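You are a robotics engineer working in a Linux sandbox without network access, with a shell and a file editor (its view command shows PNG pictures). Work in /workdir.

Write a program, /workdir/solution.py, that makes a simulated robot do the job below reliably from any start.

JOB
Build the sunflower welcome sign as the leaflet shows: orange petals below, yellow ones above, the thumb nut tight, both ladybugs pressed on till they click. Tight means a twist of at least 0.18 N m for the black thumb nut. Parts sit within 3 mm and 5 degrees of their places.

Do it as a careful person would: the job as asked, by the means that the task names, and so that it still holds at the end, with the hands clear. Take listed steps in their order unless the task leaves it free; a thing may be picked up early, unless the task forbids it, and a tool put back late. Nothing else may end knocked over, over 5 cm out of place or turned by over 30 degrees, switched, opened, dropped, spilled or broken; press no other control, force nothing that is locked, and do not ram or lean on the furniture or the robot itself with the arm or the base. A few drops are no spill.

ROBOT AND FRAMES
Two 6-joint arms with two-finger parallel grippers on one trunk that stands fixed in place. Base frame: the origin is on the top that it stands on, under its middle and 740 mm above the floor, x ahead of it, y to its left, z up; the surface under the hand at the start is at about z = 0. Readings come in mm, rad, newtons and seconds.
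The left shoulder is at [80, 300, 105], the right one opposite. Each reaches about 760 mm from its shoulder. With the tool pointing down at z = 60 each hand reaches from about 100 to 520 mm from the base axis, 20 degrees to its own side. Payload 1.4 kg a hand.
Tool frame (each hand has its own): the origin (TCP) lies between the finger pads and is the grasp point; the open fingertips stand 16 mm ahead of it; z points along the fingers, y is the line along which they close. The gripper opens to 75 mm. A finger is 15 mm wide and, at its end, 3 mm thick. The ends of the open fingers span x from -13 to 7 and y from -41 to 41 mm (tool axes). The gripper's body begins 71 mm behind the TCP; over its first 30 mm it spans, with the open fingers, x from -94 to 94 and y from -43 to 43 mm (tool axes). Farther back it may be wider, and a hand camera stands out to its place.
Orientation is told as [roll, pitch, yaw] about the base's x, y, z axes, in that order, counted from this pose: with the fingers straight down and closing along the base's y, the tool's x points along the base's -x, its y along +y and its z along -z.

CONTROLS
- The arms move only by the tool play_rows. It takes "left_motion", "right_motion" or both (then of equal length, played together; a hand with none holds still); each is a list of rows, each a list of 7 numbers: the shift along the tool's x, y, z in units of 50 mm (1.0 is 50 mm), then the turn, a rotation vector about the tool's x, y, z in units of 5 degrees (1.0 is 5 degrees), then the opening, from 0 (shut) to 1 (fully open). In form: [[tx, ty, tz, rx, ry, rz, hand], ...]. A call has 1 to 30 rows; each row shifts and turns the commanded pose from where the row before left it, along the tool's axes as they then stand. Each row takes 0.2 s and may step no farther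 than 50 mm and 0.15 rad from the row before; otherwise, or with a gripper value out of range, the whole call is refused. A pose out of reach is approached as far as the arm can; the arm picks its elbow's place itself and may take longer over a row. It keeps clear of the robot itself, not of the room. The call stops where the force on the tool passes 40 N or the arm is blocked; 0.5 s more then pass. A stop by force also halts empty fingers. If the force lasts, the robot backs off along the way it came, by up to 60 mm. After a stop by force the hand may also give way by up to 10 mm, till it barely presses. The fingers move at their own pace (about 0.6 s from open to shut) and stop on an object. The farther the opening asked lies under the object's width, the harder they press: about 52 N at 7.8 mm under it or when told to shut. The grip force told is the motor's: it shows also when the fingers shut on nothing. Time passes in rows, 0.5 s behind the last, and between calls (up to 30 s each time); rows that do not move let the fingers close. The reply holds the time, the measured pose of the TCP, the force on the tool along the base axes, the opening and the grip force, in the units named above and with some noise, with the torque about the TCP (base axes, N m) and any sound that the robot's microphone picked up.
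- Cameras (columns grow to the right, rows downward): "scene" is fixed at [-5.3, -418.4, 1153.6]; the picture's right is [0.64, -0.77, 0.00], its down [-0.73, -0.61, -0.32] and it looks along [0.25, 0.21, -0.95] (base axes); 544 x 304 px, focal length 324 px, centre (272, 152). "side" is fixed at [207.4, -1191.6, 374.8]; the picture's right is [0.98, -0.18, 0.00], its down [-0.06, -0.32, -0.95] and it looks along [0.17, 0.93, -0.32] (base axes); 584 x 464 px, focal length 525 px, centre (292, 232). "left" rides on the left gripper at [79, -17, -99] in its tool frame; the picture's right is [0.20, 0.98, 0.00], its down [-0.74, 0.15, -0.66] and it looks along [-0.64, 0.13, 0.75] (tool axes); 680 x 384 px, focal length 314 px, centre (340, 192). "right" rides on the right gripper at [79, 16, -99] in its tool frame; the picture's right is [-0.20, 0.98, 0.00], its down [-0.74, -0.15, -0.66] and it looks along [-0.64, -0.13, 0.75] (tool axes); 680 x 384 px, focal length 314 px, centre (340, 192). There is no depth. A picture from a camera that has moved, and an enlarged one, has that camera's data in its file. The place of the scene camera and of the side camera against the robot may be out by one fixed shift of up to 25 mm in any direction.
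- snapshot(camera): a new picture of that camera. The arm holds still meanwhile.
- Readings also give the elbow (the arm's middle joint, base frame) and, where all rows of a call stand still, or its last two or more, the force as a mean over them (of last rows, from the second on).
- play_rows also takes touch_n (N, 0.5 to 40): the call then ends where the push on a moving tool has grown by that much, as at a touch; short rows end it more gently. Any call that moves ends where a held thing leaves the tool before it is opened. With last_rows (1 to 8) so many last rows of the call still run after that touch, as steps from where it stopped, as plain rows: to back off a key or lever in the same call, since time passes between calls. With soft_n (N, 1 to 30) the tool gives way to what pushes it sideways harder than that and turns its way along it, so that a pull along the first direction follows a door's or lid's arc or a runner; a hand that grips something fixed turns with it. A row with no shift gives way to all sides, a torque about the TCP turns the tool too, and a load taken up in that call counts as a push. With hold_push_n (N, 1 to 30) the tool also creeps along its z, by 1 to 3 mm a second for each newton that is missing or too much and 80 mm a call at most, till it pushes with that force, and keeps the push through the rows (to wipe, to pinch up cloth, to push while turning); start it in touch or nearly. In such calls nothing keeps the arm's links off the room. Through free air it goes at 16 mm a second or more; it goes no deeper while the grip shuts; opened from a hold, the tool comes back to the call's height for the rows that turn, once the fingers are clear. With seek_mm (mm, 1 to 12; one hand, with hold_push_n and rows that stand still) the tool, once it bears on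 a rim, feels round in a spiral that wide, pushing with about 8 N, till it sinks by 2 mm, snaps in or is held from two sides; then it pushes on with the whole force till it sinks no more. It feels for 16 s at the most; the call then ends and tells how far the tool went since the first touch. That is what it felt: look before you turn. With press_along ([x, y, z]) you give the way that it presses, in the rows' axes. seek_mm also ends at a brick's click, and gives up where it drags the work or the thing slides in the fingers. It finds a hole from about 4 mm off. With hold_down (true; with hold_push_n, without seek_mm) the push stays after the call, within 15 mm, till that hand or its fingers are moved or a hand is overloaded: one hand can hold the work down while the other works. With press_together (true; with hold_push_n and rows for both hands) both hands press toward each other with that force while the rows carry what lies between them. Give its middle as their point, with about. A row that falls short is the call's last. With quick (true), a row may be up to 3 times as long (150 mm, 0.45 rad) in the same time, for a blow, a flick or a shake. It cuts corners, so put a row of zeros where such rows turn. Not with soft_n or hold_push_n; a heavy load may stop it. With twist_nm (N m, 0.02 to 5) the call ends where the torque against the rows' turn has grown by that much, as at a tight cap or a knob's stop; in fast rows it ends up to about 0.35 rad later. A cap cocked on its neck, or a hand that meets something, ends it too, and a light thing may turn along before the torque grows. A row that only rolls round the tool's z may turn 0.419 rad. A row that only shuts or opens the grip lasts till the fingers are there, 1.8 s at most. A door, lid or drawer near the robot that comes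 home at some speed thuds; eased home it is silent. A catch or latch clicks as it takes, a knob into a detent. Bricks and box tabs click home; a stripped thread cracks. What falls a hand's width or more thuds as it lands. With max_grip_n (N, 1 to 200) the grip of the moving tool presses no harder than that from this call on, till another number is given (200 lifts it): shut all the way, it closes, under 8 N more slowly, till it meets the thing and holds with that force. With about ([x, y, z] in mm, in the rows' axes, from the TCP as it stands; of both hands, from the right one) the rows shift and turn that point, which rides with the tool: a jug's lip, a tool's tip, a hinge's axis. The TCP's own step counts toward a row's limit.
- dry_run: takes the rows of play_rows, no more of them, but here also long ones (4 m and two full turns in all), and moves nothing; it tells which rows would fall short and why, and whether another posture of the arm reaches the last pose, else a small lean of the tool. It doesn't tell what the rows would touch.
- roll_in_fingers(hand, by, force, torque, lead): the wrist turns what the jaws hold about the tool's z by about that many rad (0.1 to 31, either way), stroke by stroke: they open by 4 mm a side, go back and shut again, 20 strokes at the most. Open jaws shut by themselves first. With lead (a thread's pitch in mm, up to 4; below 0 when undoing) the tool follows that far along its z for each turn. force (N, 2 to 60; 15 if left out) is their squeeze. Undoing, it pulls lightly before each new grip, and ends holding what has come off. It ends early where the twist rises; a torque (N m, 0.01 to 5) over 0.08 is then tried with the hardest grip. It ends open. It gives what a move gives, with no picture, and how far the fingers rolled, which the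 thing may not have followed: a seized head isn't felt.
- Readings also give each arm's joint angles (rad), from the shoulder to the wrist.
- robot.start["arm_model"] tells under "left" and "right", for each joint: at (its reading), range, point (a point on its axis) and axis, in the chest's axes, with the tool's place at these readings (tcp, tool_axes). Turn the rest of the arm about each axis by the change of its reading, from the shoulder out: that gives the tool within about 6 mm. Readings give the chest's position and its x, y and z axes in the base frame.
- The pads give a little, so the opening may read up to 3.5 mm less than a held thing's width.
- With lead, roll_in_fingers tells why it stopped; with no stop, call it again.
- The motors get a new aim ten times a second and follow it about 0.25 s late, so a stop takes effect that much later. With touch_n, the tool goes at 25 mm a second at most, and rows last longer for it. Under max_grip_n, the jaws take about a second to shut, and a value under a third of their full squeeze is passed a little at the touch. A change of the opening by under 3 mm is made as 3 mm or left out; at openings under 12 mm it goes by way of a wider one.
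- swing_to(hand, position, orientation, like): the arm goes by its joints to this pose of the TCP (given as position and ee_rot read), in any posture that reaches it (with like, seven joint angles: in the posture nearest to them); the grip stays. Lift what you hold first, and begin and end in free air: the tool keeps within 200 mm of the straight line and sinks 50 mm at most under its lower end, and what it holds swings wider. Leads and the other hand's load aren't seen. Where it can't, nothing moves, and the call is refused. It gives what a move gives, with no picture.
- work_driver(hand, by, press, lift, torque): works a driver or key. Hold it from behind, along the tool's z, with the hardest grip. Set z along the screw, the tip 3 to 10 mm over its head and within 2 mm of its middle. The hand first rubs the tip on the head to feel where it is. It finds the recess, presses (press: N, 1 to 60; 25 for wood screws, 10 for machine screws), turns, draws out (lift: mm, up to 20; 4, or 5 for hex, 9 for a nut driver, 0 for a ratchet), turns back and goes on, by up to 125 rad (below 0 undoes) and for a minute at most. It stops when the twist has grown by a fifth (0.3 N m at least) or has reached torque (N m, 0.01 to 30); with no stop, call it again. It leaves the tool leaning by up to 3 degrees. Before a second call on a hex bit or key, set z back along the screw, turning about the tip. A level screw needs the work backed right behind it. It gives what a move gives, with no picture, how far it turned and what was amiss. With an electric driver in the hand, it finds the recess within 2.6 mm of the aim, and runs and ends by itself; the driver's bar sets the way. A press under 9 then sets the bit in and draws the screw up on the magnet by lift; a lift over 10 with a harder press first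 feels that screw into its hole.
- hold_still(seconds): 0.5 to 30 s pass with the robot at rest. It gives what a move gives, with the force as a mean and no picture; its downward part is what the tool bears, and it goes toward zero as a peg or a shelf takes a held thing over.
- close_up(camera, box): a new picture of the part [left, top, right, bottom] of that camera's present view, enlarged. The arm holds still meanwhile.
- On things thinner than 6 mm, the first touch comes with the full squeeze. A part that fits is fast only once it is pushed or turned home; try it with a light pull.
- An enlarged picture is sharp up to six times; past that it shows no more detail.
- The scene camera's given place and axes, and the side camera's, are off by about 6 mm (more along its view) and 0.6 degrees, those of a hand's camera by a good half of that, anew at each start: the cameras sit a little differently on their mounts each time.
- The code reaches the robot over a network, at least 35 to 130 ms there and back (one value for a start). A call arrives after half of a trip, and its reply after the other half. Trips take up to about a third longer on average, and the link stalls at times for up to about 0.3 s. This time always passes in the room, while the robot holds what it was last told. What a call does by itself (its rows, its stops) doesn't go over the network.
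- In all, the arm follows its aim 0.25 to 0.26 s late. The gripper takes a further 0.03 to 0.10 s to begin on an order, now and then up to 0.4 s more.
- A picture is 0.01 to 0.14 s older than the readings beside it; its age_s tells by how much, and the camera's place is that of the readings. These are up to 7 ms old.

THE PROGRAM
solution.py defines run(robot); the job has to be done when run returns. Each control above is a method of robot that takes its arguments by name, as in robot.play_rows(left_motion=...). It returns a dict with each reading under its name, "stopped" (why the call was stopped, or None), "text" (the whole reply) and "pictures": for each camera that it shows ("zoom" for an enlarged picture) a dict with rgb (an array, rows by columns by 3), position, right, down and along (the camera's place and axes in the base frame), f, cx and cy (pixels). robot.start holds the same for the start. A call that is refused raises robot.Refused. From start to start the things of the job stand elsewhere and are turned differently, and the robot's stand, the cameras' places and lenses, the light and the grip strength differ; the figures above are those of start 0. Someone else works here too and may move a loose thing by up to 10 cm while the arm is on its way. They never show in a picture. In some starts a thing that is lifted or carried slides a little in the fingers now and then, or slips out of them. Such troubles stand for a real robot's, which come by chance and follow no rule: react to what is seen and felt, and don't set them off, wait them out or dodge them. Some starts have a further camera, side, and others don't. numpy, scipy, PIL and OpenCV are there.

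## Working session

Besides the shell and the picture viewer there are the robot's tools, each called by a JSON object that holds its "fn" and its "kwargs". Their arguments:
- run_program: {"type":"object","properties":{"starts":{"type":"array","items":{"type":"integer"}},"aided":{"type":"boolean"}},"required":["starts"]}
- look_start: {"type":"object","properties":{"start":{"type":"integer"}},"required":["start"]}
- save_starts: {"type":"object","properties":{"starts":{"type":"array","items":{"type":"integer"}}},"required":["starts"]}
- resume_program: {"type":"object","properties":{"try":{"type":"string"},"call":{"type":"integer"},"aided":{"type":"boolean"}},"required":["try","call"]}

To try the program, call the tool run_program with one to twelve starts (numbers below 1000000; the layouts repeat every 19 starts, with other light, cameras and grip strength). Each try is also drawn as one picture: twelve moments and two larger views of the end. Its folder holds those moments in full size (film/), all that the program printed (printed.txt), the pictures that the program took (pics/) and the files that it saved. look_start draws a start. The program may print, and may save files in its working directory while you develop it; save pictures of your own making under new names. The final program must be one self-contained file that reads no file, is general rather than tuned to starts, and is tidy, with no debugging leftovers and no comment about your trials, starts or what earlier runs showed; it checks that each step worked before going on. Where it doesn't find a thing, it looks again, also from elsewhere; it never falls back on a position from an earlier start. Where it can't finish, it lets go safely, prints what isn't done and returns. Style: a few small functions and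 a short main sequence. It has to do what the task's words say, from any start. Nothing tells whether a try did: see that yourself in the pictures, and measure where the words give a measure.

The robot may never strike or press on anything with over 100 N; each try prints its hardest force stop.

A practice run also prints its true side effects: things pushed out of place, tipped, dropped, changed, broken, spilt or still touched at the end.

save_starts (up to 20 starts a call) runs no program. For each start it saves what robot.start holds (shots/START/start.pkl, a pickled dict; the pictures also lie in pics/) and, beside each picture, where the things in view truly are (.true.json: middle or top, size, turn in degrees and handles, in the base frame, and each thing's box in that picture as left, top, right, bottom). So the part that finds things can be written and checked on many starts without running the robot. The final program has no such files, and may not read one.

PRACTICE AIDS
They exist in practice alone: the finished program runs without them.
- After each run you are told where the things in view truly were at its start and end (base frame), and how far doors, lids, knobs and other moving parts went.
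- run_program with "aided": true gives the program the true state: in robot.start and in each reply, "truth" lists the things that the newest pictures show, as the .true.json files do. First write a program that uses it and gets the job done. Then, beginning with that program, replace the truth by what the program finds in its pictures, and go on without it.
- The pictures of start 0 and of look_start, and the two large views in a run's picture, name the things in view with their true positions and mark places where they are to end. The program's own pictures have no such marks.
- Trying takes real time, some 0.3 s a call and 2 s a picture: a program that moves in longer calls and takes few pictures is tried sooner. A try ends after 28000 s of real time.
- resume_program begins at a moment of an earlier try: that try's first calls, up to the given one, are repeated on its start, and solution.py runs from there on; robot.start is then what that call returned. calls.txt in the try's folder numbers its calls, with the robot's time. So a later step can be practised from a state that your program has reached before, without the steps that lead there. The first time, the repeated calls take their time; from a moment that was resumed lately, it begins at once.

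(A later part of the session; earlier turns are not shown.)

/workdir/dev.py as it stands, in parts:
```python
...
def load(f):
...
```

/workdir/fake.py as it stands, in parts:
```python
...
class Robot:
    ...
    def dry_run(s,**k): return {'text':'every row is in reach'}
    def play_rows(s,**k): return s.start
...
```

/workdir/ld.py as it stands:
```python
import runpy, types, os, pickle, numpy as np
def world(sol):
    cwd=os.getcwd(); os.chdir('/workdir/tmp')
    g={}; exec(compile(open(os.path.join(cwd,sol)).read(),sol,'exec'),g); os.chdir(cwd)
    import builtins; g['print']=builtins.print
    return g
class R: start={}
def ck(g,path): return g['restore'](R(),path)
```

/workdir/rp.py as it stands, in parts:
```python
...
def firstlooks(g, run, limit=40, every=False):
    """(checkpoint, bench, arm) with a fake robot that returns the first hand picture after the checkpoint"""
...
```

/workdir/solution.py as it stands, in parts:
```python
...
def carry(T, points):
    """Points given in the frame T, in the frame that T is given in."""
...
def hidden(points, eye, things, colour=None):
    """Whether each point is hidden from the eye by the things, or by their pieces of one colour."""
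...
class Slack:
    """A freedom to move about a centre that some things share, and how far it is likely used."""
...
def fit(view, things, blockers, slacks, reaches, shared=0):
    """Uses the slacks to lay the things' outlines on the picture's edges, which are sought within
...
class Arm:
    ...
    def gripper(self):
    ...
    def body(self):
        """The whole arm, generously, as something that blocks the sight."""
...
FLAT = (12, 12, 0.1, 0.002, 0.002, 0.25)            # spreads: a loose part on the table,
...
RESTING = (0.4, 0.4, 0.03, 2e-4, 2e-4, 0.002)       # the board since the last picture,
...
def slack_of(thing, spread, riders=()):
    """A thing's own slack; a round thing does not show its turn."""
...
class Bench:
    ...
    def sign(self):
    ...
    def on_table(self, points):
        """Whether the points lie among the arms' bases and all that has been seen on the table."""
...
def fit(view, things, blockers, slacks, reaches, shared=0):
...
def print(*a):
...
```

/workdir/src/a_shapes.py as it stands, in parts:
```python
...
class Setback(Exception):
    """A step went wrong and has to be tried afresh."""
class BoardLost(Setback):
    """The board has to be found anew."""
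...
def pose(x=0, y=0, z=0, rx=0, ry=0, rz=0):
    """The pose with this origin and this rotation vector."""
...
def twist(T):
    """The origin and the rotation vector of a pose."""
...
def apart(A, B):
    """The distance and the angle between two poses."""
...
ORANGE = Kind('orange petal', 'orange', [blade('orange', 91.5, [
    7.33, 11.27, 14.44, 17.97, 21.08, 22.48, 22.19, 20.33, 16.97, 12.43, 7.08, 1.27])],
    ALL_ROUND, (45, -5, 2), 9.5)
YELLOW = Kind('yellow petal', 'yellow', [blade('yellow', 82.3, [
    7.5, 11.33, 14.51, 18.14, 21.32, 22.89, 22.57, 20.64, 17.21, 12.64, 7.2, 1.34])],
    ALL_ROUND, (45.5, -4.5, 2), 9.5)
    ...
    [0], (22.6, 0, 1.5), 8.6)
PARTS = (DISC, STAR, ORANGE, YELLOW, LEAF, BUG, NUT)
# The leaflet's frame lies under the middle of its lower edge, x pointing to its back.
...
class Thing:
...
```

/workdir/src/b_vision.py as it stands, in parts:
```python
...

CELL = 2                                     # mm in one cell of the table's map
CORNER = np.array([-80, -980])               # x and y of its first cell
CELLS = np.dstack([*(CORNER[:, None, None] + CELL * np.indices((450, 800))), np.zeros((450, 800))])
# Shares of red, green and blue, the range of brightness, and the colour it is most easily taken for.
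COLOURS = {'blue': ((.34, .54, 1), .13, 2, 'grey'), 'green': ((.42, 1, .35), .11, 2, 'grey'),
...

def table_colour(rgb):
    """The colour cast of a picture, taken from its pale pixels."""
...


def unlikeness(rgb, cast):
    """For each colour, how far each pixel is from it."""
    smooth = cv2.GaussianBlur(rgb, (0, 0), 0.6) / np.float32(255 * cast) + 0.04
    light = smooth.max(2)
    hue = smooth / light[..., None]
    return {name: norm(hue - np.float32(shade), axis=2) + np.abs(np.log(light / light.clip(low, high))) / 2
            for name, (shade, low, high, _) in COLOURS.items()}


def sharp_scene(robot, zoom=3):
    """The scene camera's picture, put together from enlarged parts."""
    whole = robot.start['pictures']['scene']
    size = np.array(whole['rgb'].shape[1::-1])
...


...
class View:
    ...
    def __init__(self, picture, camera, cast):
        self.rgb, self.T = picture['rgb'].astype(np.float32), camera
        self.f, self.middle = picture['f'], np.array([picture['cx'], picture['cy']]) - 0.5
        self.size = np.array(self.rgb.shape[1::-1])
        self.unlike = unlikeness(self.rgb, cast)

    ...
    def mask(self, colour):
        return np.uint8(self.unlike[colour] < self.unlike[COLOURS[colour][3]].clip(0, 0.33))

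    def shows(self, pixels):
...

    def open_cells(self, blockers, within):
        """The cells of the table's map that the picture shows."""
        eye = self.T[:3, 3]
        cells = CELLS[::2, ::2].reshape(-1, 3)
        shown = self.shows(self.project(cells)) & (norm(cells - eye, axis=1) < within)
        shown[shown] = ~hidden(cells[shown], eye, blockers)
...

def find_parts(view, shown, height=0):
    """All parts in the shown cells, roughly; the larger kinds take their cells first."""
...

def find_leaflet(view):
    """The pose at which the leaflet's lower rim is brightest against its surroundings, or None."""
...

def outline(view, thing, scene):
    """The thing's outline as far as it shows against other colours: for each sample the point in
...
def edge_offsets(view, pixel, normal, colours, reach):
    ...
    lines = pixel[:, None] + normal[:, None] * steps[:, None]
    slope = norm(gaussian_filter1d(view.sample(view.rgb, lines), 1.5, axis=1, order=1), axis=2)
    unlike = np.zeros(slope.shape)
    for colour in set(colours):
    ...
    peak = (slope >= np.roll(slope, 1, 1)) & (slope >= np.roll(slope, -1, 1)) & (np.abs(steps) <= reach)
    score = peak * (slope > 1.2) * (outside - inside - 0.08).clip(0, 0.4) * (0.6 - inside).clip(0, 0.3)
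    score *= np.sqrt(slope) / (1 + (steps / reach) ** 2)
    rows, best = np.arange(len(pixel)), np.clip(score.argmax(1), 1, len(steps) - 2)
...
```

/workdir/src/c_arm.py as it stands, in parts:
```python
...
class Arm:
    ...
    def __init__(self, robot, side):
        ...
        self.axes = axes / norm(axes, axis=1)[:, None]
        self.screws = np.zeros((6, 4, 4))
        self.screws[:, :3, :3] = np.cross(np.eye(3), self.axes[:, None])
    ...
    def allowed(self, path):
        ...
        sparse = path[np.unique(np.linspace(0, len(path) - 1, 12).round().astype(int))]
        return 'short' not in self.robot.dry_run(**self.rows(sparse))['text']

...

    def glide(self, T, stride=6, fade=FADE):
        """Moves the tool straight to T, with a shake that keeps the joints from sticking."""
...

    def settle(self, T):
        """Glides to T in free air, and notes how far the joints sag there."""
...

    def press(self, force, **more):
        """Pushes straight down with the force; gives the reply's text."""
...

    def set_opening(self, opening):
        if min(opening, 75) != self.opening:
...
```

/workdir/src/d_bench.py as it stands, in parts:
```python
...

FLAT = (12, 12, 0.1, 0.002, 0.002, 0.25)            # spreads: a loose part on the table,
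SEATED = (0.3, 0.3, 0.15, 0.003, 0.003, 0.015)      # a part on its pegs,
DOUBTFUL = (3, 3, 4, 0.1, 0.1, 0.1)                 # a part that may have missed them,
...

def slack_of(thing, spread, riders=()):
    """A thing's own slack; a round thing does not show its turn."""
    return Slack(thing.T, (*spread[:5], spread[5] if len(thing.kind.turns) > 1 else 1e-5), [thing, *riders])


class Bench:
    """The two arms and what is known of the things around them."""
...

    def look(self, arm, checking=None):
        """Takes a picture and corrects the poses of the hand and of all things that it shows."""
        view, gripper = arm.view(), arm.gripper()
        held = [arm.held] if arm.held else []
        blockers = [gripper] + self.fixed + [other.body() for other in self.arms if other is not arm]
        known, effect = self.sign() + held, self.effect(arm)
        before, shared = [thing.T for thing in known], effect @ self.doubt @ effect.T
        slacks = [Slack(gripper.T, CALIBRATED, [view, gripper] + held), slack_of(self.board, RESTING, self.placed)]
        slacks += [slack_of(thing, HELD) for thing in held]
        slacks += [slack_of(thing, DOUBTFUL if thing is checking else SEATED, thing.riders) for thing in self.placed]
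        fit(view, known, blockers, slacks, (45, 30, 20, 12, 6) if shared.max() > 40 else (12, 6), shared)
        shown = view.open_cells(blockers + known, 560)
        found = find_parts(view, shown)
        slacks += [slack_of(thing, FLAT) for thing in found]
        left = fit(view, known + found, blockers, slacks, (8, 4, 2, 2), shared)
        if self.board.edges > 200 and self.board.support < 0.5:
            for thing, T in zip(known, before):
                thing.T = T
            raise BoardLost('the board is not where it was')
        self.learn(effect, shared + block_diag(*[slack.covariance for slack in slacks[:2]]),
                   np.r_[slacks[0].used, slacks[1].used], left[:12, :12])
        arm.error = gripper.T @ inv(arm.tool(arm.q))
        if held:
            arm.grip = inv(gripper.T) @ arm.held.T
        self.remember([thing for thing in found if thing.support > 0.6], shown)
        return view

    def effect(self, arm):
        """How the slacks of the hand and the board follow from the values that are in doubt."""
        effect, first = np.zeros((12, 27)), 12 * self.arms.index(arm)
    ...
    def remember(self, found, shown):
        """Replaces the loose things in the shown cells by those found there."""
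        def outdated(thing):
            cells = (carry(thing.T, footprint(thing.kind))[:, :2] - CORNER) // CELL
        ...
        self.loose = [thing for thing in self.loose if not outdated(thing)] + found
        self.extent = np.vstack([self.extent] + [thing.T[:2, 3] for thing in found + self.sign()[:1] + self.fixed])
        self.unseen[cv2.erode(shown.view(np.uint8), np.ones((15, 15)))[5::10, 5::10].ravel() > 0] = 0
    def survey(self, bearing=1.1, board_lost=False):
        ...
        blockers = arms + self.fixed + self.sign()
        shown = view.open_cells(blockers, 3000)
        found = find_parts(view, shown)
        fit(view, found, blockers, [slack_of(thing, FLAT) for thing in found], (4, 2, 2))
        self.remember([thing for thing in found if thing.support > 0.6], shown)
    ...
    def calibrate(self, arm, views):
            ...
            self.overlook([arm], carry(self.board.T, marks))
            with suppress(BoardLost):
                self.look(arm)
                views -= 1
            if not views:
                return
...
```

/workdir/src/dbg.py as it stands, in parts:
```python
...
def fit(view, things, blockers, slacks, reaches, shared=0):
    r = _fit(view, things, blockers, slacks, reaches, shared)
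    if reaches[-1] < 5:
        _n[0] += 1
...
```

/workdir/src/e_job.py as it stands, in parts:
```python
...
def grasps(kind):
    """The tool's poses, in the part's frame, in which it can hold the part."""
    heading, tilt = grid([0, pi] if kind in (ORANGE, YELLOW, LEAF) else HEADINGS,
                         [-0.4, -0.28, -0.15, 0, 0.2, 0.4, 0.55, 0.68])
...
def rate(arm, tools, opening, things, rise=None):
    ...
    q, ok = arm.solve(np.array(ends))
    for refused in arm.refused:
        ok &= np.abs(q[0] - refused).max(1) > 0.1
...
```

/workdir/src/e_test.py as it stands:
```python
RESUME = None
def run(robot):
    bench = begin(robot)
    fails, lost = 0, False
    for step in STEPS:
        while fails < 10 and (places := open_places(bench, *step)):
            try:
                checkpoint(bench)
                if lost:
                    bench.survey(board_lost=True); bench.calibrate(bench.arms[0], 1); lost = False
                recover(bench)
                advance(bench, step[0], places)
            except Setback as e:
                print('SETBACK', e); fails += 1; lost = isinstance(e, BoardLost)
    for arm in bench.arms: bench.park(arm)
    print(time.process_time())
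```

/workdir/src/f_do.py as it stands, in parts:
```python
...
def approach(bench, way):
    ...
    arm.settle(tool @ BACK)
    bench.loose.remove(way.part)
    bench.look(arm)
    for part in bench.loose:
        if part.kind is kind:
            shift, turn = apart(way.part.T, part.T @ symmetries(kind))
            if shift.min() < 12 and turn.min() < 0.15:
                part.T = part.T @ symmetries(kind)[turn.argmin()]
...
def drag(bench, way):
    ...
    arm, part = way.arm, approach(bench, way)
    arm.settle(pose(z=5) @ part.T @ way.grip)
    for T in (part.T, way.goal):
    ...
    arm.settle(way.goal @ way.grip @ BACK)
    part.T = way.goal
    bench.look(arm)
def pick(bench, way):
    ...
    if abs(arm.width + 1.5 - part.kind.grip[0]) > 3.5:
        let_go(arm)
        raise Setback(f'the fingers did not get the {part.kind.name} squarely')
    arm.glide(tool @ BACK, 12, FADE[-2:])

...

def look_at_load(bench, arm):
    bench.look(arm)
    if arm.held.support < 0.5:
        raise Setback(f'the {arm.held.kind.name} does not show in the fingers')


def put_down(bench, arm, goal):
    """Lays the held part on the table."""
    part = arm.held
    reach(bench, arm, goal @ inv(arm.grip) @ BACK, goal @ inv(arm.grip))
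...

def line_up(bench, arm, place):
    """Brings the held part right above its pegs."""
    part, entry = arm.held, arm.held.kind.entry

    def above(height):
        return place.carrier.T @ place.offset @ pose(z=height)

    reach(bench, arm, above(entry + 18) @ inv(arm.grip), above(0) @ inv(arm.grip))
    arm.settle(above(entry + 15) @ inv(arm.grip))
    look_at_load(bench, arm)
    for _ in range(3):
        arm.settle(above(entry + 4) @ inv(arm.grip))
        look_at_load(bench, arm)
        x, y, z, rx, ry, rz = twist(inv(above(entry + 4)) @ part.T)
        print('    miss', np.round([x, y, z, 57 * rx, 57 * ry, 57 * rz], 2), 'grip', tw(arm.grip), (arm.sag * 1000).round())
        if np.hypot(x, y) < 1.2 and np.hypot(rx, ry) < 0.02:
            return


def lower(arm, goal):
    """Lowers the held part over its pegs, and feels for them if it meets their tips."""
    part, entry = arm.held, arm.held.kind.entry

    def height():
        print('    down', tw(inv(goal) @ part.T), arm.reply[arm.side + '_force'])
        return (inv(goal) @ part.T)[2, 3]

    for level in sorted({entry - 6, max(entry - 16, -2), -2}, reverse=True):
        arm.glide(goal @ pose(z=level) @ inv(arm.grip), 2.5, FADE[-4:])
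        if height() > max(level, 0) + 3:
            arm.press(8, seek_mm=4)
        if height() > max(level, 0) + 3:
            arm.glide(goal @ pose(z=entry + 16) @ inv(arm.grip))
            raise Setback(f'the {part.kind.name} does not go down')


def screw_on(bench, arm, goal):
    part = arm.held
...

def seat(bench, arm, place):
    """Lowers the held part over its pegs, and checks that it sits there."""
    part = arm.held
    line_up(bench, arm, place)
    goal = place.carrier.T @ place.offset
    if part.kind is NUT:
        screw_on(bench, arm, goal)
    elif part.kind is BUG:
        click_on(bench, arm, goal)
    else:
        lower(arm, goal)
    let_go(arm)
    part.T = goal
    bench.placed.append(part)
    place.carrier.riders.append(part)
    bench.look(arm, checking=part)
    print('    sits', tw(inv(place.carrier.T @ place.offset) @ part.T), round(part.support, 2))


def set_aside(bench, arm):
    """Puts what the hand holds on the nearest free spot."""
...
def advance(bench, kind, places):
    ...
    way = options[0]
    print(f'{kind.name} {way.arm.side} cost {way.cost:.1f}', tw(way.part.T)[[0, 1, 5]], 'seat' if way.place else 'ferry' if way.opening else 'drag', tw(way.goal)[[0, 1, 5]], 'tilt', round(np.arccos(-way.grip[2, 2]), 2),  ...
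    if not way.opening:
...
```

```bash
cd /workdir && for r in $(ls runs | cut -c1-3 | uniq); do echo -n "$r:$(ls -d runs/$r* | wc -l)($(ls runs/$(ls runs | grep ^$r | head -1)/pics | grep -c zoom.png)z) "; done; echo; cat fake.py; cat t9.py | head -50; cat t7.py | head -40; ls shots
```

```text
002:1(0z) 003:1(1z) 004:1(6z) 005:1(14z) 006:1(0z) 007:1(7z) 008:1(49z) 009:2(0z) 010:1(0z) 011:1(0z) 012:1(31z) 013:1(3z) 014:1(6z) 015:12(0z) 016:3(0z) 017:2(0z) 018:2(1z) 019:1(27z) 020:1(18z) 021:6(162z) 022:4(18z) 023:1(0z) 024:1(0z) 
"""Offline stand-in for the robot, to catch plain errors: ideal kinematics, canned pictures."""
import pickle, numpy as np
class Robot:
    class Refused(Exception): pass
    def __init__(s,i):
        s.start=pickle.load(open(f'shots/{i}/start.pkl','rb')); s.i=i
    def swing_to(s,**k): return s.start
    def dry_run(s,**k): return {'text':'every row is in reach'}
    def play_rows(s,**k): return s.start
    def snapshot(s,camera):
        if camera=='scene': return {'pictures':{'scene':pickle.load(open(f'runs/015_start{s.i}/views.pkl','rb'))[0][-1][1]}}
        return s.start
import sys,time
for f in ('a_shapes','b_vision','c_arm','d_bench','e_job'): exec(open(f'src/{f}.py').read())
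import fake,json,pickle
np.set_printoptions(precision=1,suppress=True,linewidth=200)
K={'blue sign board':BOARD,'orange petal':ORANGE,'yellow petal':YELLOW,'star plate':STAR,'brown seed disc':DISC,'green wooden leaf':LEAF}
def world(i):
    r=fake.Robot(i); b=Bench(r)
    for t in json.load(open(f'shots/{i}/pics/000_scene.true.json'))['things']:
        k=K[t['name']]; th=Thing(k,pose(*t['centre'][:2],rz=np.radians(t['yaw']-90*(k is STAR))))
        if k is BOARD: b.board=th
        else: b.loose.append(th)
    p=r.start['pictures']['scene']; v=View(p,nominal_camera(p),table_colour(p['rgb'])); L=find_leaflet(v)
    if L is not None: b.fixed.append(Thing(LEAFLET,L))
    b.extent=np.vstack([b.extent]+[t.T[:2,3] for t in b.things()])
    return b
if __name__=='__main__':
  for i in map(int,sys.argv[1:]):
    b=world(i); out=[]; t0=time.time()
    for kind,by,offs in STEPS:
        if by is STAR and not any(t.kind is STAR for t in b.placed): b.placed.append(Thing(STAR,b.board.T@POST@pose(z=27)))
        for n in range(25):
            pl=open_places(b,kind,by,offs)
            if not pl or not any(t.kind is kind for t in b.loose): break
            w=ways(b,kind,pl)
            if not w:
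                out.append(f'!!{kind.name[:2]}'+str([(twist(t.T)[[0,1,5]]*[1,1,57.3]).round().astype(int).tolist() for t in b.loose if t.kind is kind])); 
                b.loose=[t for t in b.loose if t.kind is not kind]; break
            w=w[0]; w.part.T=w.goal
            out.append(f"{kind.name[0] if w.place else '>' if w.opening else '~'}{w.arm.side[0].upper()}{w.cost:.0f}")
            if w.place: b.loose.remove(w.part); b.placed.append(w.part)
    print(i,f'{time.time()-t0:.0f}s',' '.join(out),flush=True)
exec(open('src/a_shapes.py').read()); exec(open('src/b_vision.py').read())
import pickle
from dev import *
S={}
for i in range(12):
    V,_=pickle.load(open(f'runs/015_start{i}/views.pkl','rb'))
    st=pickle.load(open(f'shots/{i}/start.pkl','rb'))
    for side in ('left','right'):
        L={}
        for s,p,r in V:
            if s!=side: continue
            cast=table_colour(st['pictures'][side]['rgb']) 
            rgb=p['rgb'].astype(np.float32); m=colour_masks(rgb,cast)
            v=View(p,nominal_camera(p),cast)
            # only pixels on the table in the upper half
            f=np.log(rgb/255/cast+0.04)
            for k in m:
                e=cv2.erode(m[k],np.ones((5,5)))>0
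                if k!='black': e[170:]=0
                L.setdefault(k,[]).append(f[e])
            e=sum(m.values())==0; e[170:]=0; L.setdefault('table',[]).append(f[e][::20])
        for k in L:
            a=np.vstack(L[k])
            if len(a)>100: S.setdefault(k,[]).append(np.percentile(np.c_[a[:,0]-a[:,1],a[:,2]-a[:,1],a.mean(1)],[5,50,95],axis=0))
for k,a in S.items():
    a=np.array(a); print(k,len(a),'median',np.median(a[:,1],0),'between',a[:,1].min(0),a[:,1].max(0),'within',np.median(a[:,0],0),np.median(a[:,2],0))
0
1
10
11
12
13
14
15
16
17
18
2
3
4
5
6
7
8
9
```

```bash
cd /workdir && cat > t12.py <<'EOF'
# collect interior pixels of things seen in first looks
from rp import *
g=world('solution.py'); g['fit']=g['_fit']
globals().update({k:v for k,v in g.items() if not k.startswith('__')})
D=[]
for s in (6,7,9,12,3,1):
  for c,b,arm in firstlooks(g,f'runs/021_start{s}',22):
    view=arm.view(); gr=arm.gripper()
    blockers=[gr]+b.fixed+[o.body() for o in b.arms if o is not arm]
    things=b.sign()+b.loose
    slacks=[Slack(gr.T,(3,3,3,.01,.01,.01),[view]),slack_of(b.board,RESTING,b.placed)]+[slack_of(t,FLAT) for t in b.loose]
    fit(view,things,blockers,slacks,(24,12,6,3,2))
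    yy,xx=np.mgrid[4:380:4,4:676:4]; px=np.c_[xx.ravel(),yy.ravel()]
    far=carry(view.T,2000*np.c_[(px-view.middle)/view.f,np.ones(len(px))]); eye=view.T[:3,3]
    sm=cv2.GaussianBlur(view.rgb,(0,0),0.6)
    for t in things:
        if t.support>0.7 and t.edges>60 and norm(t.T[:3,3]-eye)<450:
            m=hidden(far,eye,[t],t.kind.colour)&~hidden(far,eye,[x for x in things+blockers if x is not t and x is not b.board])
            if t is b.board: m&=~hidden(far,eye,[t],'wood')
            m=cv2.erode(m.reshape(yy.shape).astype(np.uint8),np.ones((3,3))).ravel()>0
            if m.sum()>8: D.append((s,c,t.kind.colour,sm[px[m,1],px[m,0]],arm.cast))
    tab=eye+(far-eye)*(eye[2]/(eye[2]-far[:,2:])); m=(far[:,2]<0)&b.on_table(tab)&~hidden(far,eye,things+blockers)
    m=cv2.erode(m.reshape(yy.shape).astype(np.uint8),np.ones((3,3))).ravel()>0
    if m.sum()>8: D.append((s,c,'table',sm[px[m,1],px[m,0]],arm.cast))
pickle.dump(D,open('tmp/colours.pkl','wb'))
import collections; print(collections.Counter(d[2] for d in D))
EOF
OMP_NUM_THREADS=1 python t12.py; cat > t13.py <<'EOF'
import pickle,numpy as np
from numpy.linalg import norm
np.set_printoptions(precision=2,suppress=True,linewidth=200)
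D=pickle.load(open('tmp/colours.pkl','rb'))
def hl(d):
    s=d[3]/(255*d[4])+.04; l=s.max(1); return s/l[:,None],l
for k in sorted(set(d[2] for d in D)):
    med=np.array([np.r_[np.median(hl(d)[0],0),np.median(hl(d)[1])] for d in D if d[2]==k])
    print(k,len(med),*np.percentile(med,[0,10,50,90,100],axis=0))
EOF
python t13.py
```

```text
Counter({'orange': 113, 'yellow': 77, 'table': 75, 'blue': 48, 'green': 19, 'wood': 7, 'brown': 7, 'red': 5, 'black': 3})
black 3 [1.   0.84 0.72 0.09] [1.   0.85 0.73 0.09] [1.   0.91 0.79 0.09] [1.   0.93 0.83 0.11] [1.   0.93 0.84 0.11]
blue 48 [0.32 0.52 1.   0.26] [0.33 0.54 1.   0.4 ] [0.35 0.55 1.   0.5 ] [0.5  0.64 1.   0.63] [0.52 0.64 1.   0.67]
brown 7 [1.   0.6  0.33 0.27] [1.   0.61 0.37 0.27] [1.   0.62 0.4  0.29] [1.   0.63 0.41 0.31] [1.   0.64 0.41 0.32]
green 19 [0.37 1.   0.24 0.35] [0.37 1.   0.25 0.36] [0.39 1.   0.26 0.43] [0.4  1.   0.29 0.54] [0.48 1.   0.43 0.55]
orange 113 [1.   0.41 0.05 0.56] [1.   0.44 0.05 0.66] [1.   0.48 0.06 0.8 ] [1.   0.53 0.19 0.92] [1.   0.66 0.35 0.95]
red 5 [1.   0.13 0.12 0.61] [1.   0.14 0.13 0.62] [1.   0.16 0.14 0.72] [1.   0.19 0.19 0.78] [1.   0.19 0.19 0.79]
table 75 [0.92 0.94 0.95 0.41] [0.96 0.95 0.96 0.48] [0.99 0.98 1.   0.57] [1.   0.99 1.   0.67] [1.   1.   1.   0.73]
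wood 7 [1.   0.81 0.54 0.68] [1.   0.81 0.54 0.7 ] [1.   0.82 0.55 0.75] [1.   0.83 0.57 0.81] [1.   0.84 0.57 0.83]
yellow 77 [1.   0.74 0.05 0.56] [1.   0.77 0.06 0.68] [1.   0.82 0.07 0.8 ] [1.   0.89 0.21 0.91] [1.   0.93 0.42 0.98]
```

```bash
cd /workdir && cat > t13.py <<'EOF'
import pickle,numpy as np
from numpy.linalg import norm
np.set_printoptions(precision=2,suppress=True,linewidth=200)
D=pickle.load(open('tmp/colours.pkl','rb'))
def hl(d):
    s=d[3]/(255*d[4])+.04; l=s.max(1); return s/l[:,None],l
OLD={'blue': ((.34, .54, 1), .13, 2, 'grey'), 'green': ((.42, 1, .35), .11, 2, 'grey'),
           'red': ((1, .18, .16), .16, 2, 'orange'), 'orange': ((1, .45, .1), .3, 2, 'yellow'),
           'yellow': ((1, .82, .09), .28, 2, 'orange'), 'wood': ((1, .78, .5), .25, 2, 'grey'),
           'brown': ((1, .5, .35), .08, .36, 'grey'), 'black': ((1, .97, .95), .01, .17, 'grey'),
           'grey': ((1, 1, 1), .3, 2, 'black')}
def old(d):
    h,l=hl(d); u={n:norm(h-s,axis=1)+np.abs(np.log(l/l.clip(lo,hi)))/2 for n,(s,lo,hi,_) in OLD.items()}
    return {n:u[n]<u[OLD[n][3]].clip(0,.33) for n in u}
NEW={'blue': ((.34, .54, 1), .15, .13, 2, ['grey']), 'green': ((.39, 1, .28), .15, .11, 2, ['grey']),
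     'red': ((1, .17, .15), .15, .16, 2, ['orange']), 'orange': ((1, .45, .07), .28, .3, 2, ['yellow','wood','red']),
     'yellow': ((1, .81, .08), .3, .28, 2, ['orange','wood']), 'wood': ((1, .79, .52), 0, .25, 2, ['grey']),
     'brown': ((1, .56, .37), 0, .08, .36, ['grey']), 'black': ((1, .95, .9), 0, .01, .17, ['grey']),
     'grey': ((1, 1, 1), 0, .3, 2, ['black'])}
def new(d):
    h,l=hl(d); u={}
    for n,(s,gl,lo,hi,_) in NEW.items():
        s=np.array(s); pale=1-s; t=((h-s)@pale/(pale@pale+1e-9)).clip(0,gl)
        u[n]=norm(h-s-t[:,None]*pale,axis=1)+np.abs(np.log(l/l.clip(lo,hi)))/2
    return {n:u[n]<np.min([u[r] for r in NEW[n][4]],0).clip(0,.33) for n in u}
for f in (old,new):
  print(f.__name__)
  for k in sorted(set(d[2] for d in D)):
    M=[f(d) for d in D if d[2]==k]
    own=np.array([m['grey' if k=='table' else k].mean() for m in M])
    print(' ',k,np.percentile(own,[0,5,25,50]),{n:round(float(max(m[n].mean() for m in M)),2) for n in NEW if n!=k and max(m[n].mean() for m in M)>0.1})
EOF
python t13.py
```

```text
old
  black [0.94 0.95 0.97 1.  ] {}
  blue [0.69 0.9  0.98 1.  ] {'black': 0.31, 'grey': 0.17}
  brown [0.86 0.86 0.87 0.88] {'orange': 0.43, 'yellow': 0.11, 'wood': 0.87}
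  green [0.95 0.95 0.98 0.99] {}
  orange [0.29 0.61 0.98 0.98] {'red': 0.12, 'yellow': 0.49, 'wood': 0.9, 'brown': 0.29}
  red [0.89 0.9  0.9  0.91] {'orange': 0.82, 'brown': 0.15}
  table [0.8  0.85 0.95 0.99] {'wood': 0.12, 'brown': 0.16, 'black': 0.15, 'grey': 1.0}
  wood [0.95 0.96 0.97 1.  ] {'brown': 0.11}
  yellow [0.25 0.95 0.98 0.99] {'wood': 0.85, 'brown': 0.2}
new
  black [0.96 0.96 0.98 1.  ] {}
  blue [0.69 0.9  0.99 1.  ] {'black': 0.3, 'grey': 0.21}
  brown [0.87 0.87 0.88 0.89] {'orange': 0.72, 'wood': 0.82}
  green [0.97 0.97 1.   1.  ] {}
  orange [0.55 0.88 0.97 0.97] {'red': 0.16, 'wood': 0.89, 'brown': 0.21}
  red [0.91 0.91 0.92 0.95] {'brown': 0.12}
  table [0.8  0.84 0.95 0.99] {'orange': 0.13, 'wood': 0.11, 'brown': 0.16, 'black': 0.16, 'grey': 1.0}
  wood [0.95 0.96 0.97 1.  ] {'brown': 0.16}
  yellow [0.92 0.95 0.97 0.99] {'wood': 0.84, 'brown': 0.3}
```

```bash
cd /workdir && sed -i 's/np.min(\[u\[r\] for r in NEW\[n\]\[4\]\],0)/np.min([u[r] for r in NEW if r!=n],0)/; s/for f in (old,new)/for f in (new,)/' t13.py && python t13.py
```

```text
new
  black [0.96 0.96 0.98 1.  ] {}
  blue [0.69 0.9  0.99 1.  ] {'black': 0.3, 'grey': 0.21}
  brown [0.36 0.4  0.48 0.48] {'orange': 0.47, 'wood': 0.26}
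  green [0.96 0.97 0.99 1.  ] {}
  orange [0.55 0.88 0.97 0.97] {'red': 0.16, 'wood': 0.43}
  red [0.91 0.91 0.92 0.95] {}
  table [0.8  0.84 0.95 0.99] {'brown': 0.1, 'black': 0.16, 'grey': 1.0}
  wood [0.88 0.89 0.93 0.97] {}
  yellow [0.92 0.95 0.97 0.99] {}
```

```bash
cd /workdir && python - <<'EOF'
def sub(p, a, b):
    s=open(p).read(); assert s.count(a)==1, (p, a, s.count(a)); open(p,'w').write(s.replace(a,b))
def between(p, a, b, new):
    s=open(p).read(); i=s.index(a); j=s.index(b,i) if b else len(s); open(p,'w').write(s[:i]+new+s[j:])
p='src/b_vision.py'
between(p,"# Shares of red","def table_colour",'''# Shares of red, green and blue, how far gloss may pale them, the range of brightness, and the
# colours that this one is easily taken for.
COLOURS = {'blue': ((.34, .54, 1), .15, (.13, 2), ['grey']),
           'green': ((.39, 1, .28), .15, (.11, 2), ['grey']),
           'red': ((1, .17, .15), .15, (.16, 2), ['orange']),
           'orange': ((1, .45, .07), .28, (.3, 2), ['yellow', 'wood', 'red']),
           'yellow': ((1, .81, .08), .3, (.28, 2), ['orange', 'wood']),
           'wood': ((1, .79, .52), 0, (.25, 2), ['grey', 'yellow', 'orange']),
           'brown': ((1, .56, .37), 0, (.08, .36), ['grey']),
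           'black': ((1, .95, .9), 0, (.01, .17), ['grey']),
           'grey': ((1, 1, .99), 0, (.3, 2), ['black'])}


''')
between(p,"def unlikeness","def sharp_scene",'''def unlikeness(rgb, cast):
    """For each colour, how far each pixel is from it."""
    smooth = cv2.GaussianBlur(rgb, (0, 0), 0.6) / np.float32(255 * cast) + 0.04
    light, result = smooth.max(2), {}
    for name, (shade, gloss, brightness, _) in COLOURS.items():
        off, to_white = smooth / light[..., None] - np.float32(shade), 1 - np.float32(shade)
        off -= (off @ to_white / (to_white @ to_white)).clip(0, gloss)[..., None] * to_white
        result[name] = norm(off, axis=2) + np.abs(np.log(light / light.clip(*brightness))) / 2
    return result


''')
sub(p,"""        self.rgb, self.T = picture['rgb'].astype(np.float32), camera
""","""        self.rgb, self.T = picture['rgb'].astype(np.float32), camera
        self.linear = (self.rgb / 255) ** 2.2       # blurred edges keep their place only in linear light
""")
sub(p,"""        return np.uint8(self.unlike[colour] < self.unlike[COLOURS[colour][3]].clip(0, 0.33))
""","""        rivals = np.min([self.unlike[rival] for rival in COLOURS[colour][3]], 0)
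        return np.uint8(self.unlike[colour] < rivals.clip(0, 0.33))
""")
sub(p,"""    def open_cells(self, blockers, within):
        \"\"\"The cells of the table's map that the picture shows.\"\"\"""","""    def open_cells(self, blockers):
        \"\"\"The cells of the table's map that the picture shows, and not at a grazing angle.\"\"\"""")
sub(p,"(norm(cells - eye, axis=1) < within)","(norm(cells - eye, axis=1) < 200 + 1.7 * eye[2])")
between(p,"def find_parts","def find_leaflet",'''def share_shown(thing, shown):
    """The share of a part's footprint that lies in the shown cells."""
    cells = (carry(thing.T, footprint(thing.kind))[:, :2] - CORNER) // CELL
    return shown[tuple(np.clip(cells, 0, np.array(shown.shape) - 1).astype(int).T)].mean()


def find_parts(view, shown, blockers, expected):
    """All parts in the shown cells: those that stand out by colour, and those expected there."""
    left = shown.copy()
    found = [thing for kind in PARTS for thing in find(view, kind, left)]
    found += [Thing(thing.kind, thing.T) for thing in expected if share_shown(thing, shown) > 0.5
              and not any(t.kind is thing.kind and apart(thing.T, t.T)[0] < 25 for t in found)]
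    for thing in found:
        turns = (pose(), pose(x=-10, rz=pi)) if thing.kind in BLADES else [pose()]
        trials = [Thing(thing.kind, thing.T @ turn) for turn in turns]
        for trial in trials:
            fit(view, [trial], blockers, [slack_of(trial, FLAT)], (view.f / 25, 5, 2.5) if view.f < 500 else (5, 2.5))
        thing.T = max(trials, key=lambda trial: trial.support).T
    return found


''')
sub(p,"""def outline(view, thing, scene):""",'''def slack_of(thing, spread, riders=()):
    """A thing's own slack; a round thing does not show its turn."""
    return Slack(thing.T, (*spread[:5], spread[5] if len(thing.kind.turns) > 1 else 1e-5), [thing, *riders])


def outline(view, thing, scene):''')
sub(p,"(view.f / 25, 5, 2.5) if view.f < 500 else (5, 2.5))","(reach, 5, 2))")
sub(p,"""    for thing in found:
        turns = (pose(), ""","""    for thing in found:
        reach = np.clip(8 * view.f / apart(view.T, thing.T)[0], 5, 16)
        turns = (pose(), """)
sub(p,"""    slope = norm(gaussian_filter1d(view.sample(view.rgb, lines), 1.5, axis=1, order=1), axis=2)
""","""    slope, seen = (norm(gaussian_filter1d(view.sample(image, lines), 1.5, axis=1, order=1), axis=2)
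                   for image in (view.linear, view.rgb))
""")
sub(p,"peak * (slope > 1.2) *","peak * (seen > 1.2) *")
sub(p,"score *= np.sqrt(slope)","score *= np.sqrt(seen)")
sub(p,"CELL = 2  ","""FLAT = (12, 12, 0.1, 0.002, 0.002, 0.25)     # the spread of a loose part's pose on the table
CELL = 2  """)

p='src/a_shapes.py'
sub(p,"PARTS = (DISC,","BLADES = (ORANGE, YELLOW, LEAF)\nPARTS = (DISC,")

p='src/d_bench.py'
sub(p,"""FLAT = (12, 12, 0.1, 0.002, 0.002, 0.25)            # spreads: a loose part on the table,
SEATED = (0.3, 0.3, 0.15, 0.003, 0.003, 0.015)      # a part on its pegs,""","""SEATED = (0.3, 0.3, 0.15, 0.003, 0.003, 0.015)      # spreads: a part on its pegs,""")
between(p,"def slack_of","class Bench","")
between(p,"    def look(self","    def effect",'''    def look(self, arm, checking=None):
        """Takes a picture and corrects the poses of the hand and of all things that it shows.
        Tells whether the board was seen where it is thought to be."""
        view, gripper = arm.view(), arm.gripper()
        held = [arm.held] if arm.held else []
        blockers = [gripper] + self.fixed + [other.body() for other in self.arms if other is not arm]
        known, effect = self.sign() + held, self.effect(arm)
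        before, shared = [thing.T for thing in known], effect @ self.doubt @ effect.T
        slacks = [Slack(gripper.T, CALIBRATED, [view, gripper] + held), slack_of(self.board, RESTING, self.placed)]
        slacks += [slack_of(thing, HELD) for thing in held]
        slacks += [slack_of(thing, DOUBTFUL if thing is checking else SEATED, thing.riders) for thing in self.placed]
        fit(view, known, blockers, slacks, (45, 30, 20, 12, 6) if shared.max() > 40 else (12, 6), shared)
        shown = view.open_cells(blockers + known)
        found = find_parts(view, shown, blockers + known, self.loose)
        slacks += [slack_of(thing, FLAT) for thing in found]
        left = fit(view, known + found, blockers, slacks, (8, 4, 2, 2), shared)
        if self.board.edges < 100 or self.board.support > 0.5:
            self.learn(effect, shared + block_diag(*[slack.covariance for slack in slacks[:2]]),
                       np.r_[slacks[0].used, slacks[1].used], left[:12, :12])
        else:
            for thing, T in zip(self.sign(), before):
                thing.T = T
        arm.error = gripper.T @ inv(arm.tool(arm.q))
        if held:
            arm.grip = inv(gripper.T) @ arm.held.T
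        self.remember([thing for thing in found if thing.support > 0.6], shown)
        return self.board.support > 0.5

''')
between(p,"        def outdated(thing):","        self.extent = np.vstack([self.extent]",'''        self.loose = found + [thing for thing in self.loose if share_shown(thing, shown) < 0.8
                              and all(apart(thing.T, other.T)[0] > 22 for other in found)]
''')
sub(p,"""        shown = view.open_cells(blockers, 3000)
        found = find_parts(view, shown)
        fit(view, found, blockers, [slack_of(thing, FLAT) for thing in found], (4, 2, 2))""","""        shown = view.open_cells(blockers)
        found = find_parts(view, shown, blockers, self.loose)
        fit(view, found, blockers, [slack_of(thing, FLAT) for thing in found], (2, 2))""")
sub(p,"view.open_cells(blockers, 3000)","view.open_cells(blockers)")
sub(p,"""            with suppress(BoardLost):
                self.look(arm)
                views -= 1
""","""            views -= self.look(arm)
""")

p='src/c_arm.py'
sub(p,"""        self.screws = np.zeros""","""        upper, fore = np.diff(self.pivots[1:4], axis=0)
        self.limits[0, 2] = self.rest[2] - np.arccos(upper @ fore / norm(upper) / norm(fore)) + 0.1    # never straight
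        self.screws = np.zeros""")
between(p,"    def glide","    def settle",'''    def shake_along(self, path, fade):
        """Follows the postures with a shake that keeps the joints from sticking, and lets that die away."""
        strength = np.r_[np.full(len(path) - 1, 1.1), fade]
        path = np.vstack([path[:-1], path[[-1] * len(fade)]])
        load = max(1, norm(self.tool(path[-1])[:2, 3] - self.pivots[0, :2]) / 370)
        shake = FRICTION * [1, load, load, 1, 1, 1] * (strength * (-1) ** np.arange(len(path))[::-1])[:, None]
        self.play(np.vstack([np.repeat(path + shake, 2, 0), path[-1:]]) - self.sag)

    def glide(self, T, stride=6, fade=FADE):
        """Moves the tool straight to T."""
        self.shake_along(self.straight(T, stride), fade)

''')
between(p,"    def press","    def set_opening",'''    def press(self, force, path=None, **more):
        """Pushes straight down with the force, at rest or along the path; gives the reply's text."""
        rows = self.rows(np.array([self.command] * 15) if path is None else path)
        self.read(self.robot.play_rows(**rows, hold_push_n=force, press_along=list(-self.tool(self.q)[2, :3]), **more))
        text = self.reply['text']
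        print('    PRESS', force, more, self.reply['time'], self.reply[self.side + '_force'], self.reply['stopped'], text[text.find('chest axes'):][-400:].replace('\\n', ' | '))
        self.anchor()
        return text

''')
sub(p,"""        return 'short' not in self.robot.dry_run(**self.rows(sparse))['text']""","""        text = self.robot.dry_run(**self.rows(sparse))['text']
        if 'short' in text: print('    DRY', text, len(sparse), self.command, sparse[::3].round(2).tolist())
        return 'short' not in text""")

p='src/e_job.py'
sub(p,"kind in (ORANGE, YELLOW, LEAF)","kind in BLADES")
sub(p,"""    for refused in arm.refused:""","""    ok &= q[..., 2] > arm.limits[0, 2] + 0.28
    for refused in arm.refused:""")

p='src/f_do.py'
sub(p,"""    bench.loose.remove(way.part)
    bench.look(arm)
    for part in bench.loose:
        if part.kind is kind:""","""    bench.look(arm)
    if way.part in bench.loose:
        bench.loose.remove(way.part)
    for part in bench.loose:
        if part.kind is kind:""")
between(p,"    arm.settle(pose(z=5) @ part.T @ way.grip)","    part.T = way.goal","""    arm.glide(pose(z=3) @ part.T @ way.grip)
    arm.press(4)
    arm.press(4, arm.straight(way.goal @ inv(part.T) @ arm.tool(arm.command + arm.sag), 8) - arm.sag)
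    arm.glide(pose(z=10) @ arm.tool(arm.q), 8, FADE[-3:])
    arm.settle(arm.tool(arm.q) @ BACK)
""")
between(p,"def look_at_load","def put_down",'''def look_at_load(bench, arm):
    """Measures the part in the fingers; tells whether the board was seen as well."""
    board_seen = bench.look(arm)
    if arm.held.support < 0.5:
        raise Setback(f'the {arm.held.kind.name} does not show in the fingers')
    return board_seen


''')
between(p,"def line_up","def screw_on",'''def line_up(bench, arm, place):
    """Brings the held part right above its pegs."""
    part, entry = arm.held, arm.held.kind.entry
    for attempt, height in enumerate([entry + 15] + [entry + 4] * 3):
        arm.settle(place.carrier.T @ place.offset @ pose(z=height) @ inv(arm.grip))
        if not look_at_load(bench, arm):
            raise BoardLost('the board is not where it was')
        x, y, z, rx, ry, rz = twist(inv(place.carrier.T @ place.offset) @ part.T)
        print('    miss', np.round([x, y, z - height, 57 * rx, 57 * ry, 57 * rz], 2), 'grip', tw(arm.grip), (arm.sag * 1000).round(), round(part.support, 2))
        if attempt and np.hypot(x, y) < 1.2 and np.hypot(rx, ry) < 0.02:
            return


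def lower(arm, goal):
    """Lowers the held part over its pegs, circling if it meets their tips; tells whether it is down."""
    part, entry = arm.held, arm.held.kind.entry
    phase = np.arange(12) * 1.15
    circles = pose(*((1.5 + phase / 5) * [np.cos(phase), np.sin(phase)]), rz=0.02 * np.sin(phase * 1.7))

    def stuck(level):
        print('    down', level, tw(inv(goal) @ part.T), arm.reply[arm.side + '_force'])
        return (inv(goal) @ part.T)[2, 3] > max(level, 0) + 3.5

    for level in sorted({entry - 6.5, max(entry - 17, -2), -2}, reverse=True):
        arm.glide(goal @ pose(z=level) @ inv(arm.grip), 2.5, FADE[-4:])
        if stuck(level):
            print('    CIRCLE')
            arm.shake_along(arm.solve(goal @ pose(z=level - 1) @ np.r_[circles, [pose()]] @ inv(arm.grip), arm.q)[0], FADE[-2:])
            if stuck(level):
                return False
    return True


''')
between(p,"def seat(","    let_go(arm)\n    part.T = goal\n    bench.placed",'''def seat(bench, arm, place):
    """Lowers the held part over its pegs, and checks that it sits there."""
    part = arm.held
    goal = place.carrier.T @ place.offset
    reach(bench, arm, goal @ pose(z=part.kind.entry + 18) @ inv(arm.grip), goal @ inv(arm.grip))
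    for _ in range(3):
        line_up(bench, arm, place)
        goal = place.carrier.T @ place.offset
        if part.kind is NUT:
            screw_on(bench, arm, goal)
            break
        if part.kind is BUG:
            click_on(bench, arm, goal)
            break
        if lower(arm, goal):
            break
    else:
        arm.glide(goal @ pose(z=part.kind.entry + 16) @ inv(arm.grip))
        raise Setback(f'the {part.kind.name} does not go down')
''')
sub(p,"way.arm.reply['time'])","max(a.reply['time'] for a in bench.arms))")
open('src/e_test.py','w').write('''RESUME = None
def run(robot):
    bench = begin(robot)
    lost = False
    for step in STEPS:
        fails = moves = 0
        if not any(t.kind is step[1] for t in bench.sign()): continue
        while fails < 4 and moves < 3 + 2.5 * len(step[2]) and (places := open_places(bench, *step)) and max(a.reply['time'] for a in bench.arms) < 1900:
            try:
                checkpoint(bench); moves += 1
                if lost:
                    bench.survey(board_lost=True); bench.calibrate(bench.arms[0], 1); lost = False
                recover(bench)
                advance(bench, step[0], places)
            except Setback as e:
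                print('SETBACK', e); fails += 1; lost = isinstance(e, BoardLost)
    checkpoint(bench)
    for arm in bench.arms: bench.park(arm)
    print(time.process_time())
''')
sub('src/dbg.py',"    if reaches[-1] < 5:","    if reaches[-1] < 5 and (len(reaches) != 3):")
EOF
./mk.sh src/dbg.py src/e_test.py; cat > t14.py <<'EOF'
from rp import *
import sys,time
g=world('solution.py')
globals().update({k:v for k,v in g.items() if not k.startswith('__')})
os.makedirs('tmp/o',exist_ok=True)
print(Bench(__import__('fake').Robot(0)).arms[0].limits)
for s,cs in ((6,(166,193)),(12,None),(1,None),(3,None)):
  for c,b,arm in firstlooks(g,f'runs/021_start{s}',14):
    if cs and c not in cs: continue
    os.chdir('tmp/o'); t0=time.time(); print(s,c,end=''); b.look(arm); os.chdir('../..')
print(time.time()-t0)
EOF
OMP_NUM_THREADS=1 python t14.py | cut -c1-190
```

```text
[[-2.58 -1.54  0.34 -1.54  0.03 -2.06]
 [ 3.02  2.06  3.05  1.54  3.11  2.06]]
6 166   fit1 [ 1.2  0.3  0.7  0.   0.1 -0. ] bo1.00/212 or0.91/313 ye0.80/234
6 193   fit2 [ 0.4 -0.4  0.2  0.1  0.  -0. ] bo0.98/188 or0.21/245 ye0.83/237 or0.92/251
12 52   fit3 [-0.3 -0.2  0.5  0.4  0.1  0.4] bo0.93/216 or0.85/402 or0.87/427 or0.94/192 ye0.98/220 ye0.98/360 ye0.77/217
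12 75   fit4 [-1.3 -0.3 -1.3 -0.  -0.  -0.1] bo0.77/1257 or0.08/83 or0.77/386 la0.82/81
12 100   fit5 [-3.4  0.9 -3.5  0.  -0.6  0.1] or0.96/342 ye0.82/191
12 106   fit6 [-0.3  0.  -0.8 -0.  -0.  -0. ] or0.95/332 ye0.97/130
12 126   fit7 [-1.6  0.3 -3.1  0.1 -0.2  0.1] or0.95/392 or0.99/148 ye0.79/236 ye0.82/169
12 144   fit8 [0. 0. 0. 0. 0. 0.] 
12 194   fit9 [ 1.3  0.9  0.5 -0.1  0.2  0.1] bo0.99/444 or1.00/142 or0.98/408 ye0.93/165 th0.20/149
12 212   fit10 [0. 0. 0. 0. 0. 0.] 
12 235   fit11 [-0.9  0.2 -3.1 -0.  -0.4 -0. ] or0.94/359 ye0.88/159
12 253   fit12 [0. 0. 0. 0. 0. 0.] 
12 300   fit13 [-0.4  0.3  1.3 -0.3 -0.2  0. ] bo0.84/432 or0.89/23 or0.87/27 or0.09/49 se0.99/305 or0.89/390 le0.97/374
1 52   fit14 [-1.  -1.3  0.9  0.3 -0.3 -0. ] bo0.92/988 or0.90/181 or0.95/396
1 73   fit15 [ 0.  -0.3  0.9  0.2  0.1 -0. ] bo0.94/702 or0.88/371 or0.93/393 or0.52/124 or0.97/162 ye0.96/259
1 93   fit16 [ 0.1 -0.2 -0.2 -0.1 -0.1 -0.2] bo0.65/647 or0.80/262 or0.91/395 or0.87/136
1 115   fit17 [ 0.2 -0.5  0.9  0.3  0.1 -0. ] bo0.98/391 or0.53/104 or0.98/392 or0.94/345 ye0.98/145
1 137   fit18 [-5.7  4.7 -4.2 -0.5 -0.8  0.2] bo0.84/375 or0.00/4 or0.80/25 or0.74/16 or0.92/60 or0.94/305 ye0.82/236 ye0.96/218
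1 143   fit19 [ 0.5 -0.   2.1 -0.   0.3 -0. ] or0.91/295 ye0.99/422 ye0.98/312
1 149   fit20 [-1.2  0.5 -1.3 -0.1 -0.2  0.1] bo0.94/108 or0.98/294 ye0.88/233 ye0.98/216
1 176   fit21 [-0.  -0.  -0.1  0.   0.  -0. ] or0.93/378 ye0.78/197 ye0.95/204
1 182   fit22 [ 0.   0.   0.1  0.1  0.1 -0. ] or0.95/367 ye0.86/221 ye0.95/146 ye0.85/98
1 198   fit23 [-1.2 -0.3 -0.3 -0.  -0.1  0.1] bo0.94/214 or0.86/55 or0.76/412
1 256   fit24 [-0.2 -0.4 -0.3 -0.  -0.  -0. ] bo0.79/551 or0.00/109 or1.00/39 or0.80/380 th0.21/101 th0.18/91
3 51   fit25 [ 1.6 -1.2  0.7  0.4  0.1  0.3] bo0.92/850 or0.92/414
3 105   fit26 [-2.7 -1.7 -2.   0.4 -0.2 -0.1] bo0.54/230 or0.98/331 or0.94/354 or0.94/150 ye0.96/249 ye0.86/113
3 111   fit27 [-0.4  0.4 -1.3 -0.5 -0.4  0.1] bo0.90/801 or0.85/176 or0.98/169 le0.98/193 la0.92/70
3 129   fit28 [-0.4  0.2  0.2 -0.1 -0.4  0.1] bo0.89/1258 or0.81/64 or0.89/126 or0.99/105 le0.99/193 la0.97/85
3 146   fit29 [-0.5 -0.  -1.1  0.   0.5 -0.4] bo0.89/1220 or0.99/283 or0.91/300 or0.93/210 or0.84/106 ye0.96/188 le0.96/147
3 163   fit30 [ 0.1  0.2 -0.2 -0.4 -0.1  0.2] bo0.89/706 st0.65/620 or0.63/194 le0.98/141 la0.88/48 la0.94/81 th0.86/75
3 201   fit31 [ 1.3 -0.9  0.5  0.2  0.1  0.1] bo0.31/379 or0.45/93 or0.98/425
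3 207   fit32 [ 0.2 -0.7 -0.4  0.1  0.3  0.1] bo0.96/1110 or0.91/314 or0.95/276 or0.99/206 or0.97/109 le0.96/229 ye1.00/150
3 224   fit33 [-0.2  1.  -1.5 -0.  -0.   0. ] bo0.92/929 or0.97/233 or0.96/152 le0.97/155
3 241   fit34 [ 0.1 -0.2 -0.4  0.1  0.2 -0. ] bo0.89/803 st0.81/499 le0.95/230 la0.95/57 la0.73/102
3 278   fit35 [ 1.4 -0.6  0.8  0.   0.1  0. ] bo0.33/357 or0.73/93 or0.85/33 or0.99/441
3 283   fit36 [ 0.5 -0.1 -0.1 -0.   0.2  0.1] bo0.95/1183 or0.95/220 or0.96/220 or0.87/148 or0.97/78 le0.93/170 la0.75/77
3 318   fit37 [ 1.3 -0.6  1.1 -0.2  0.   0.1] bo0.36/375 or0.83/18 or0.76/96 or0.91/26 or0.60/22 or1.00/449
0.4769449234008789
```

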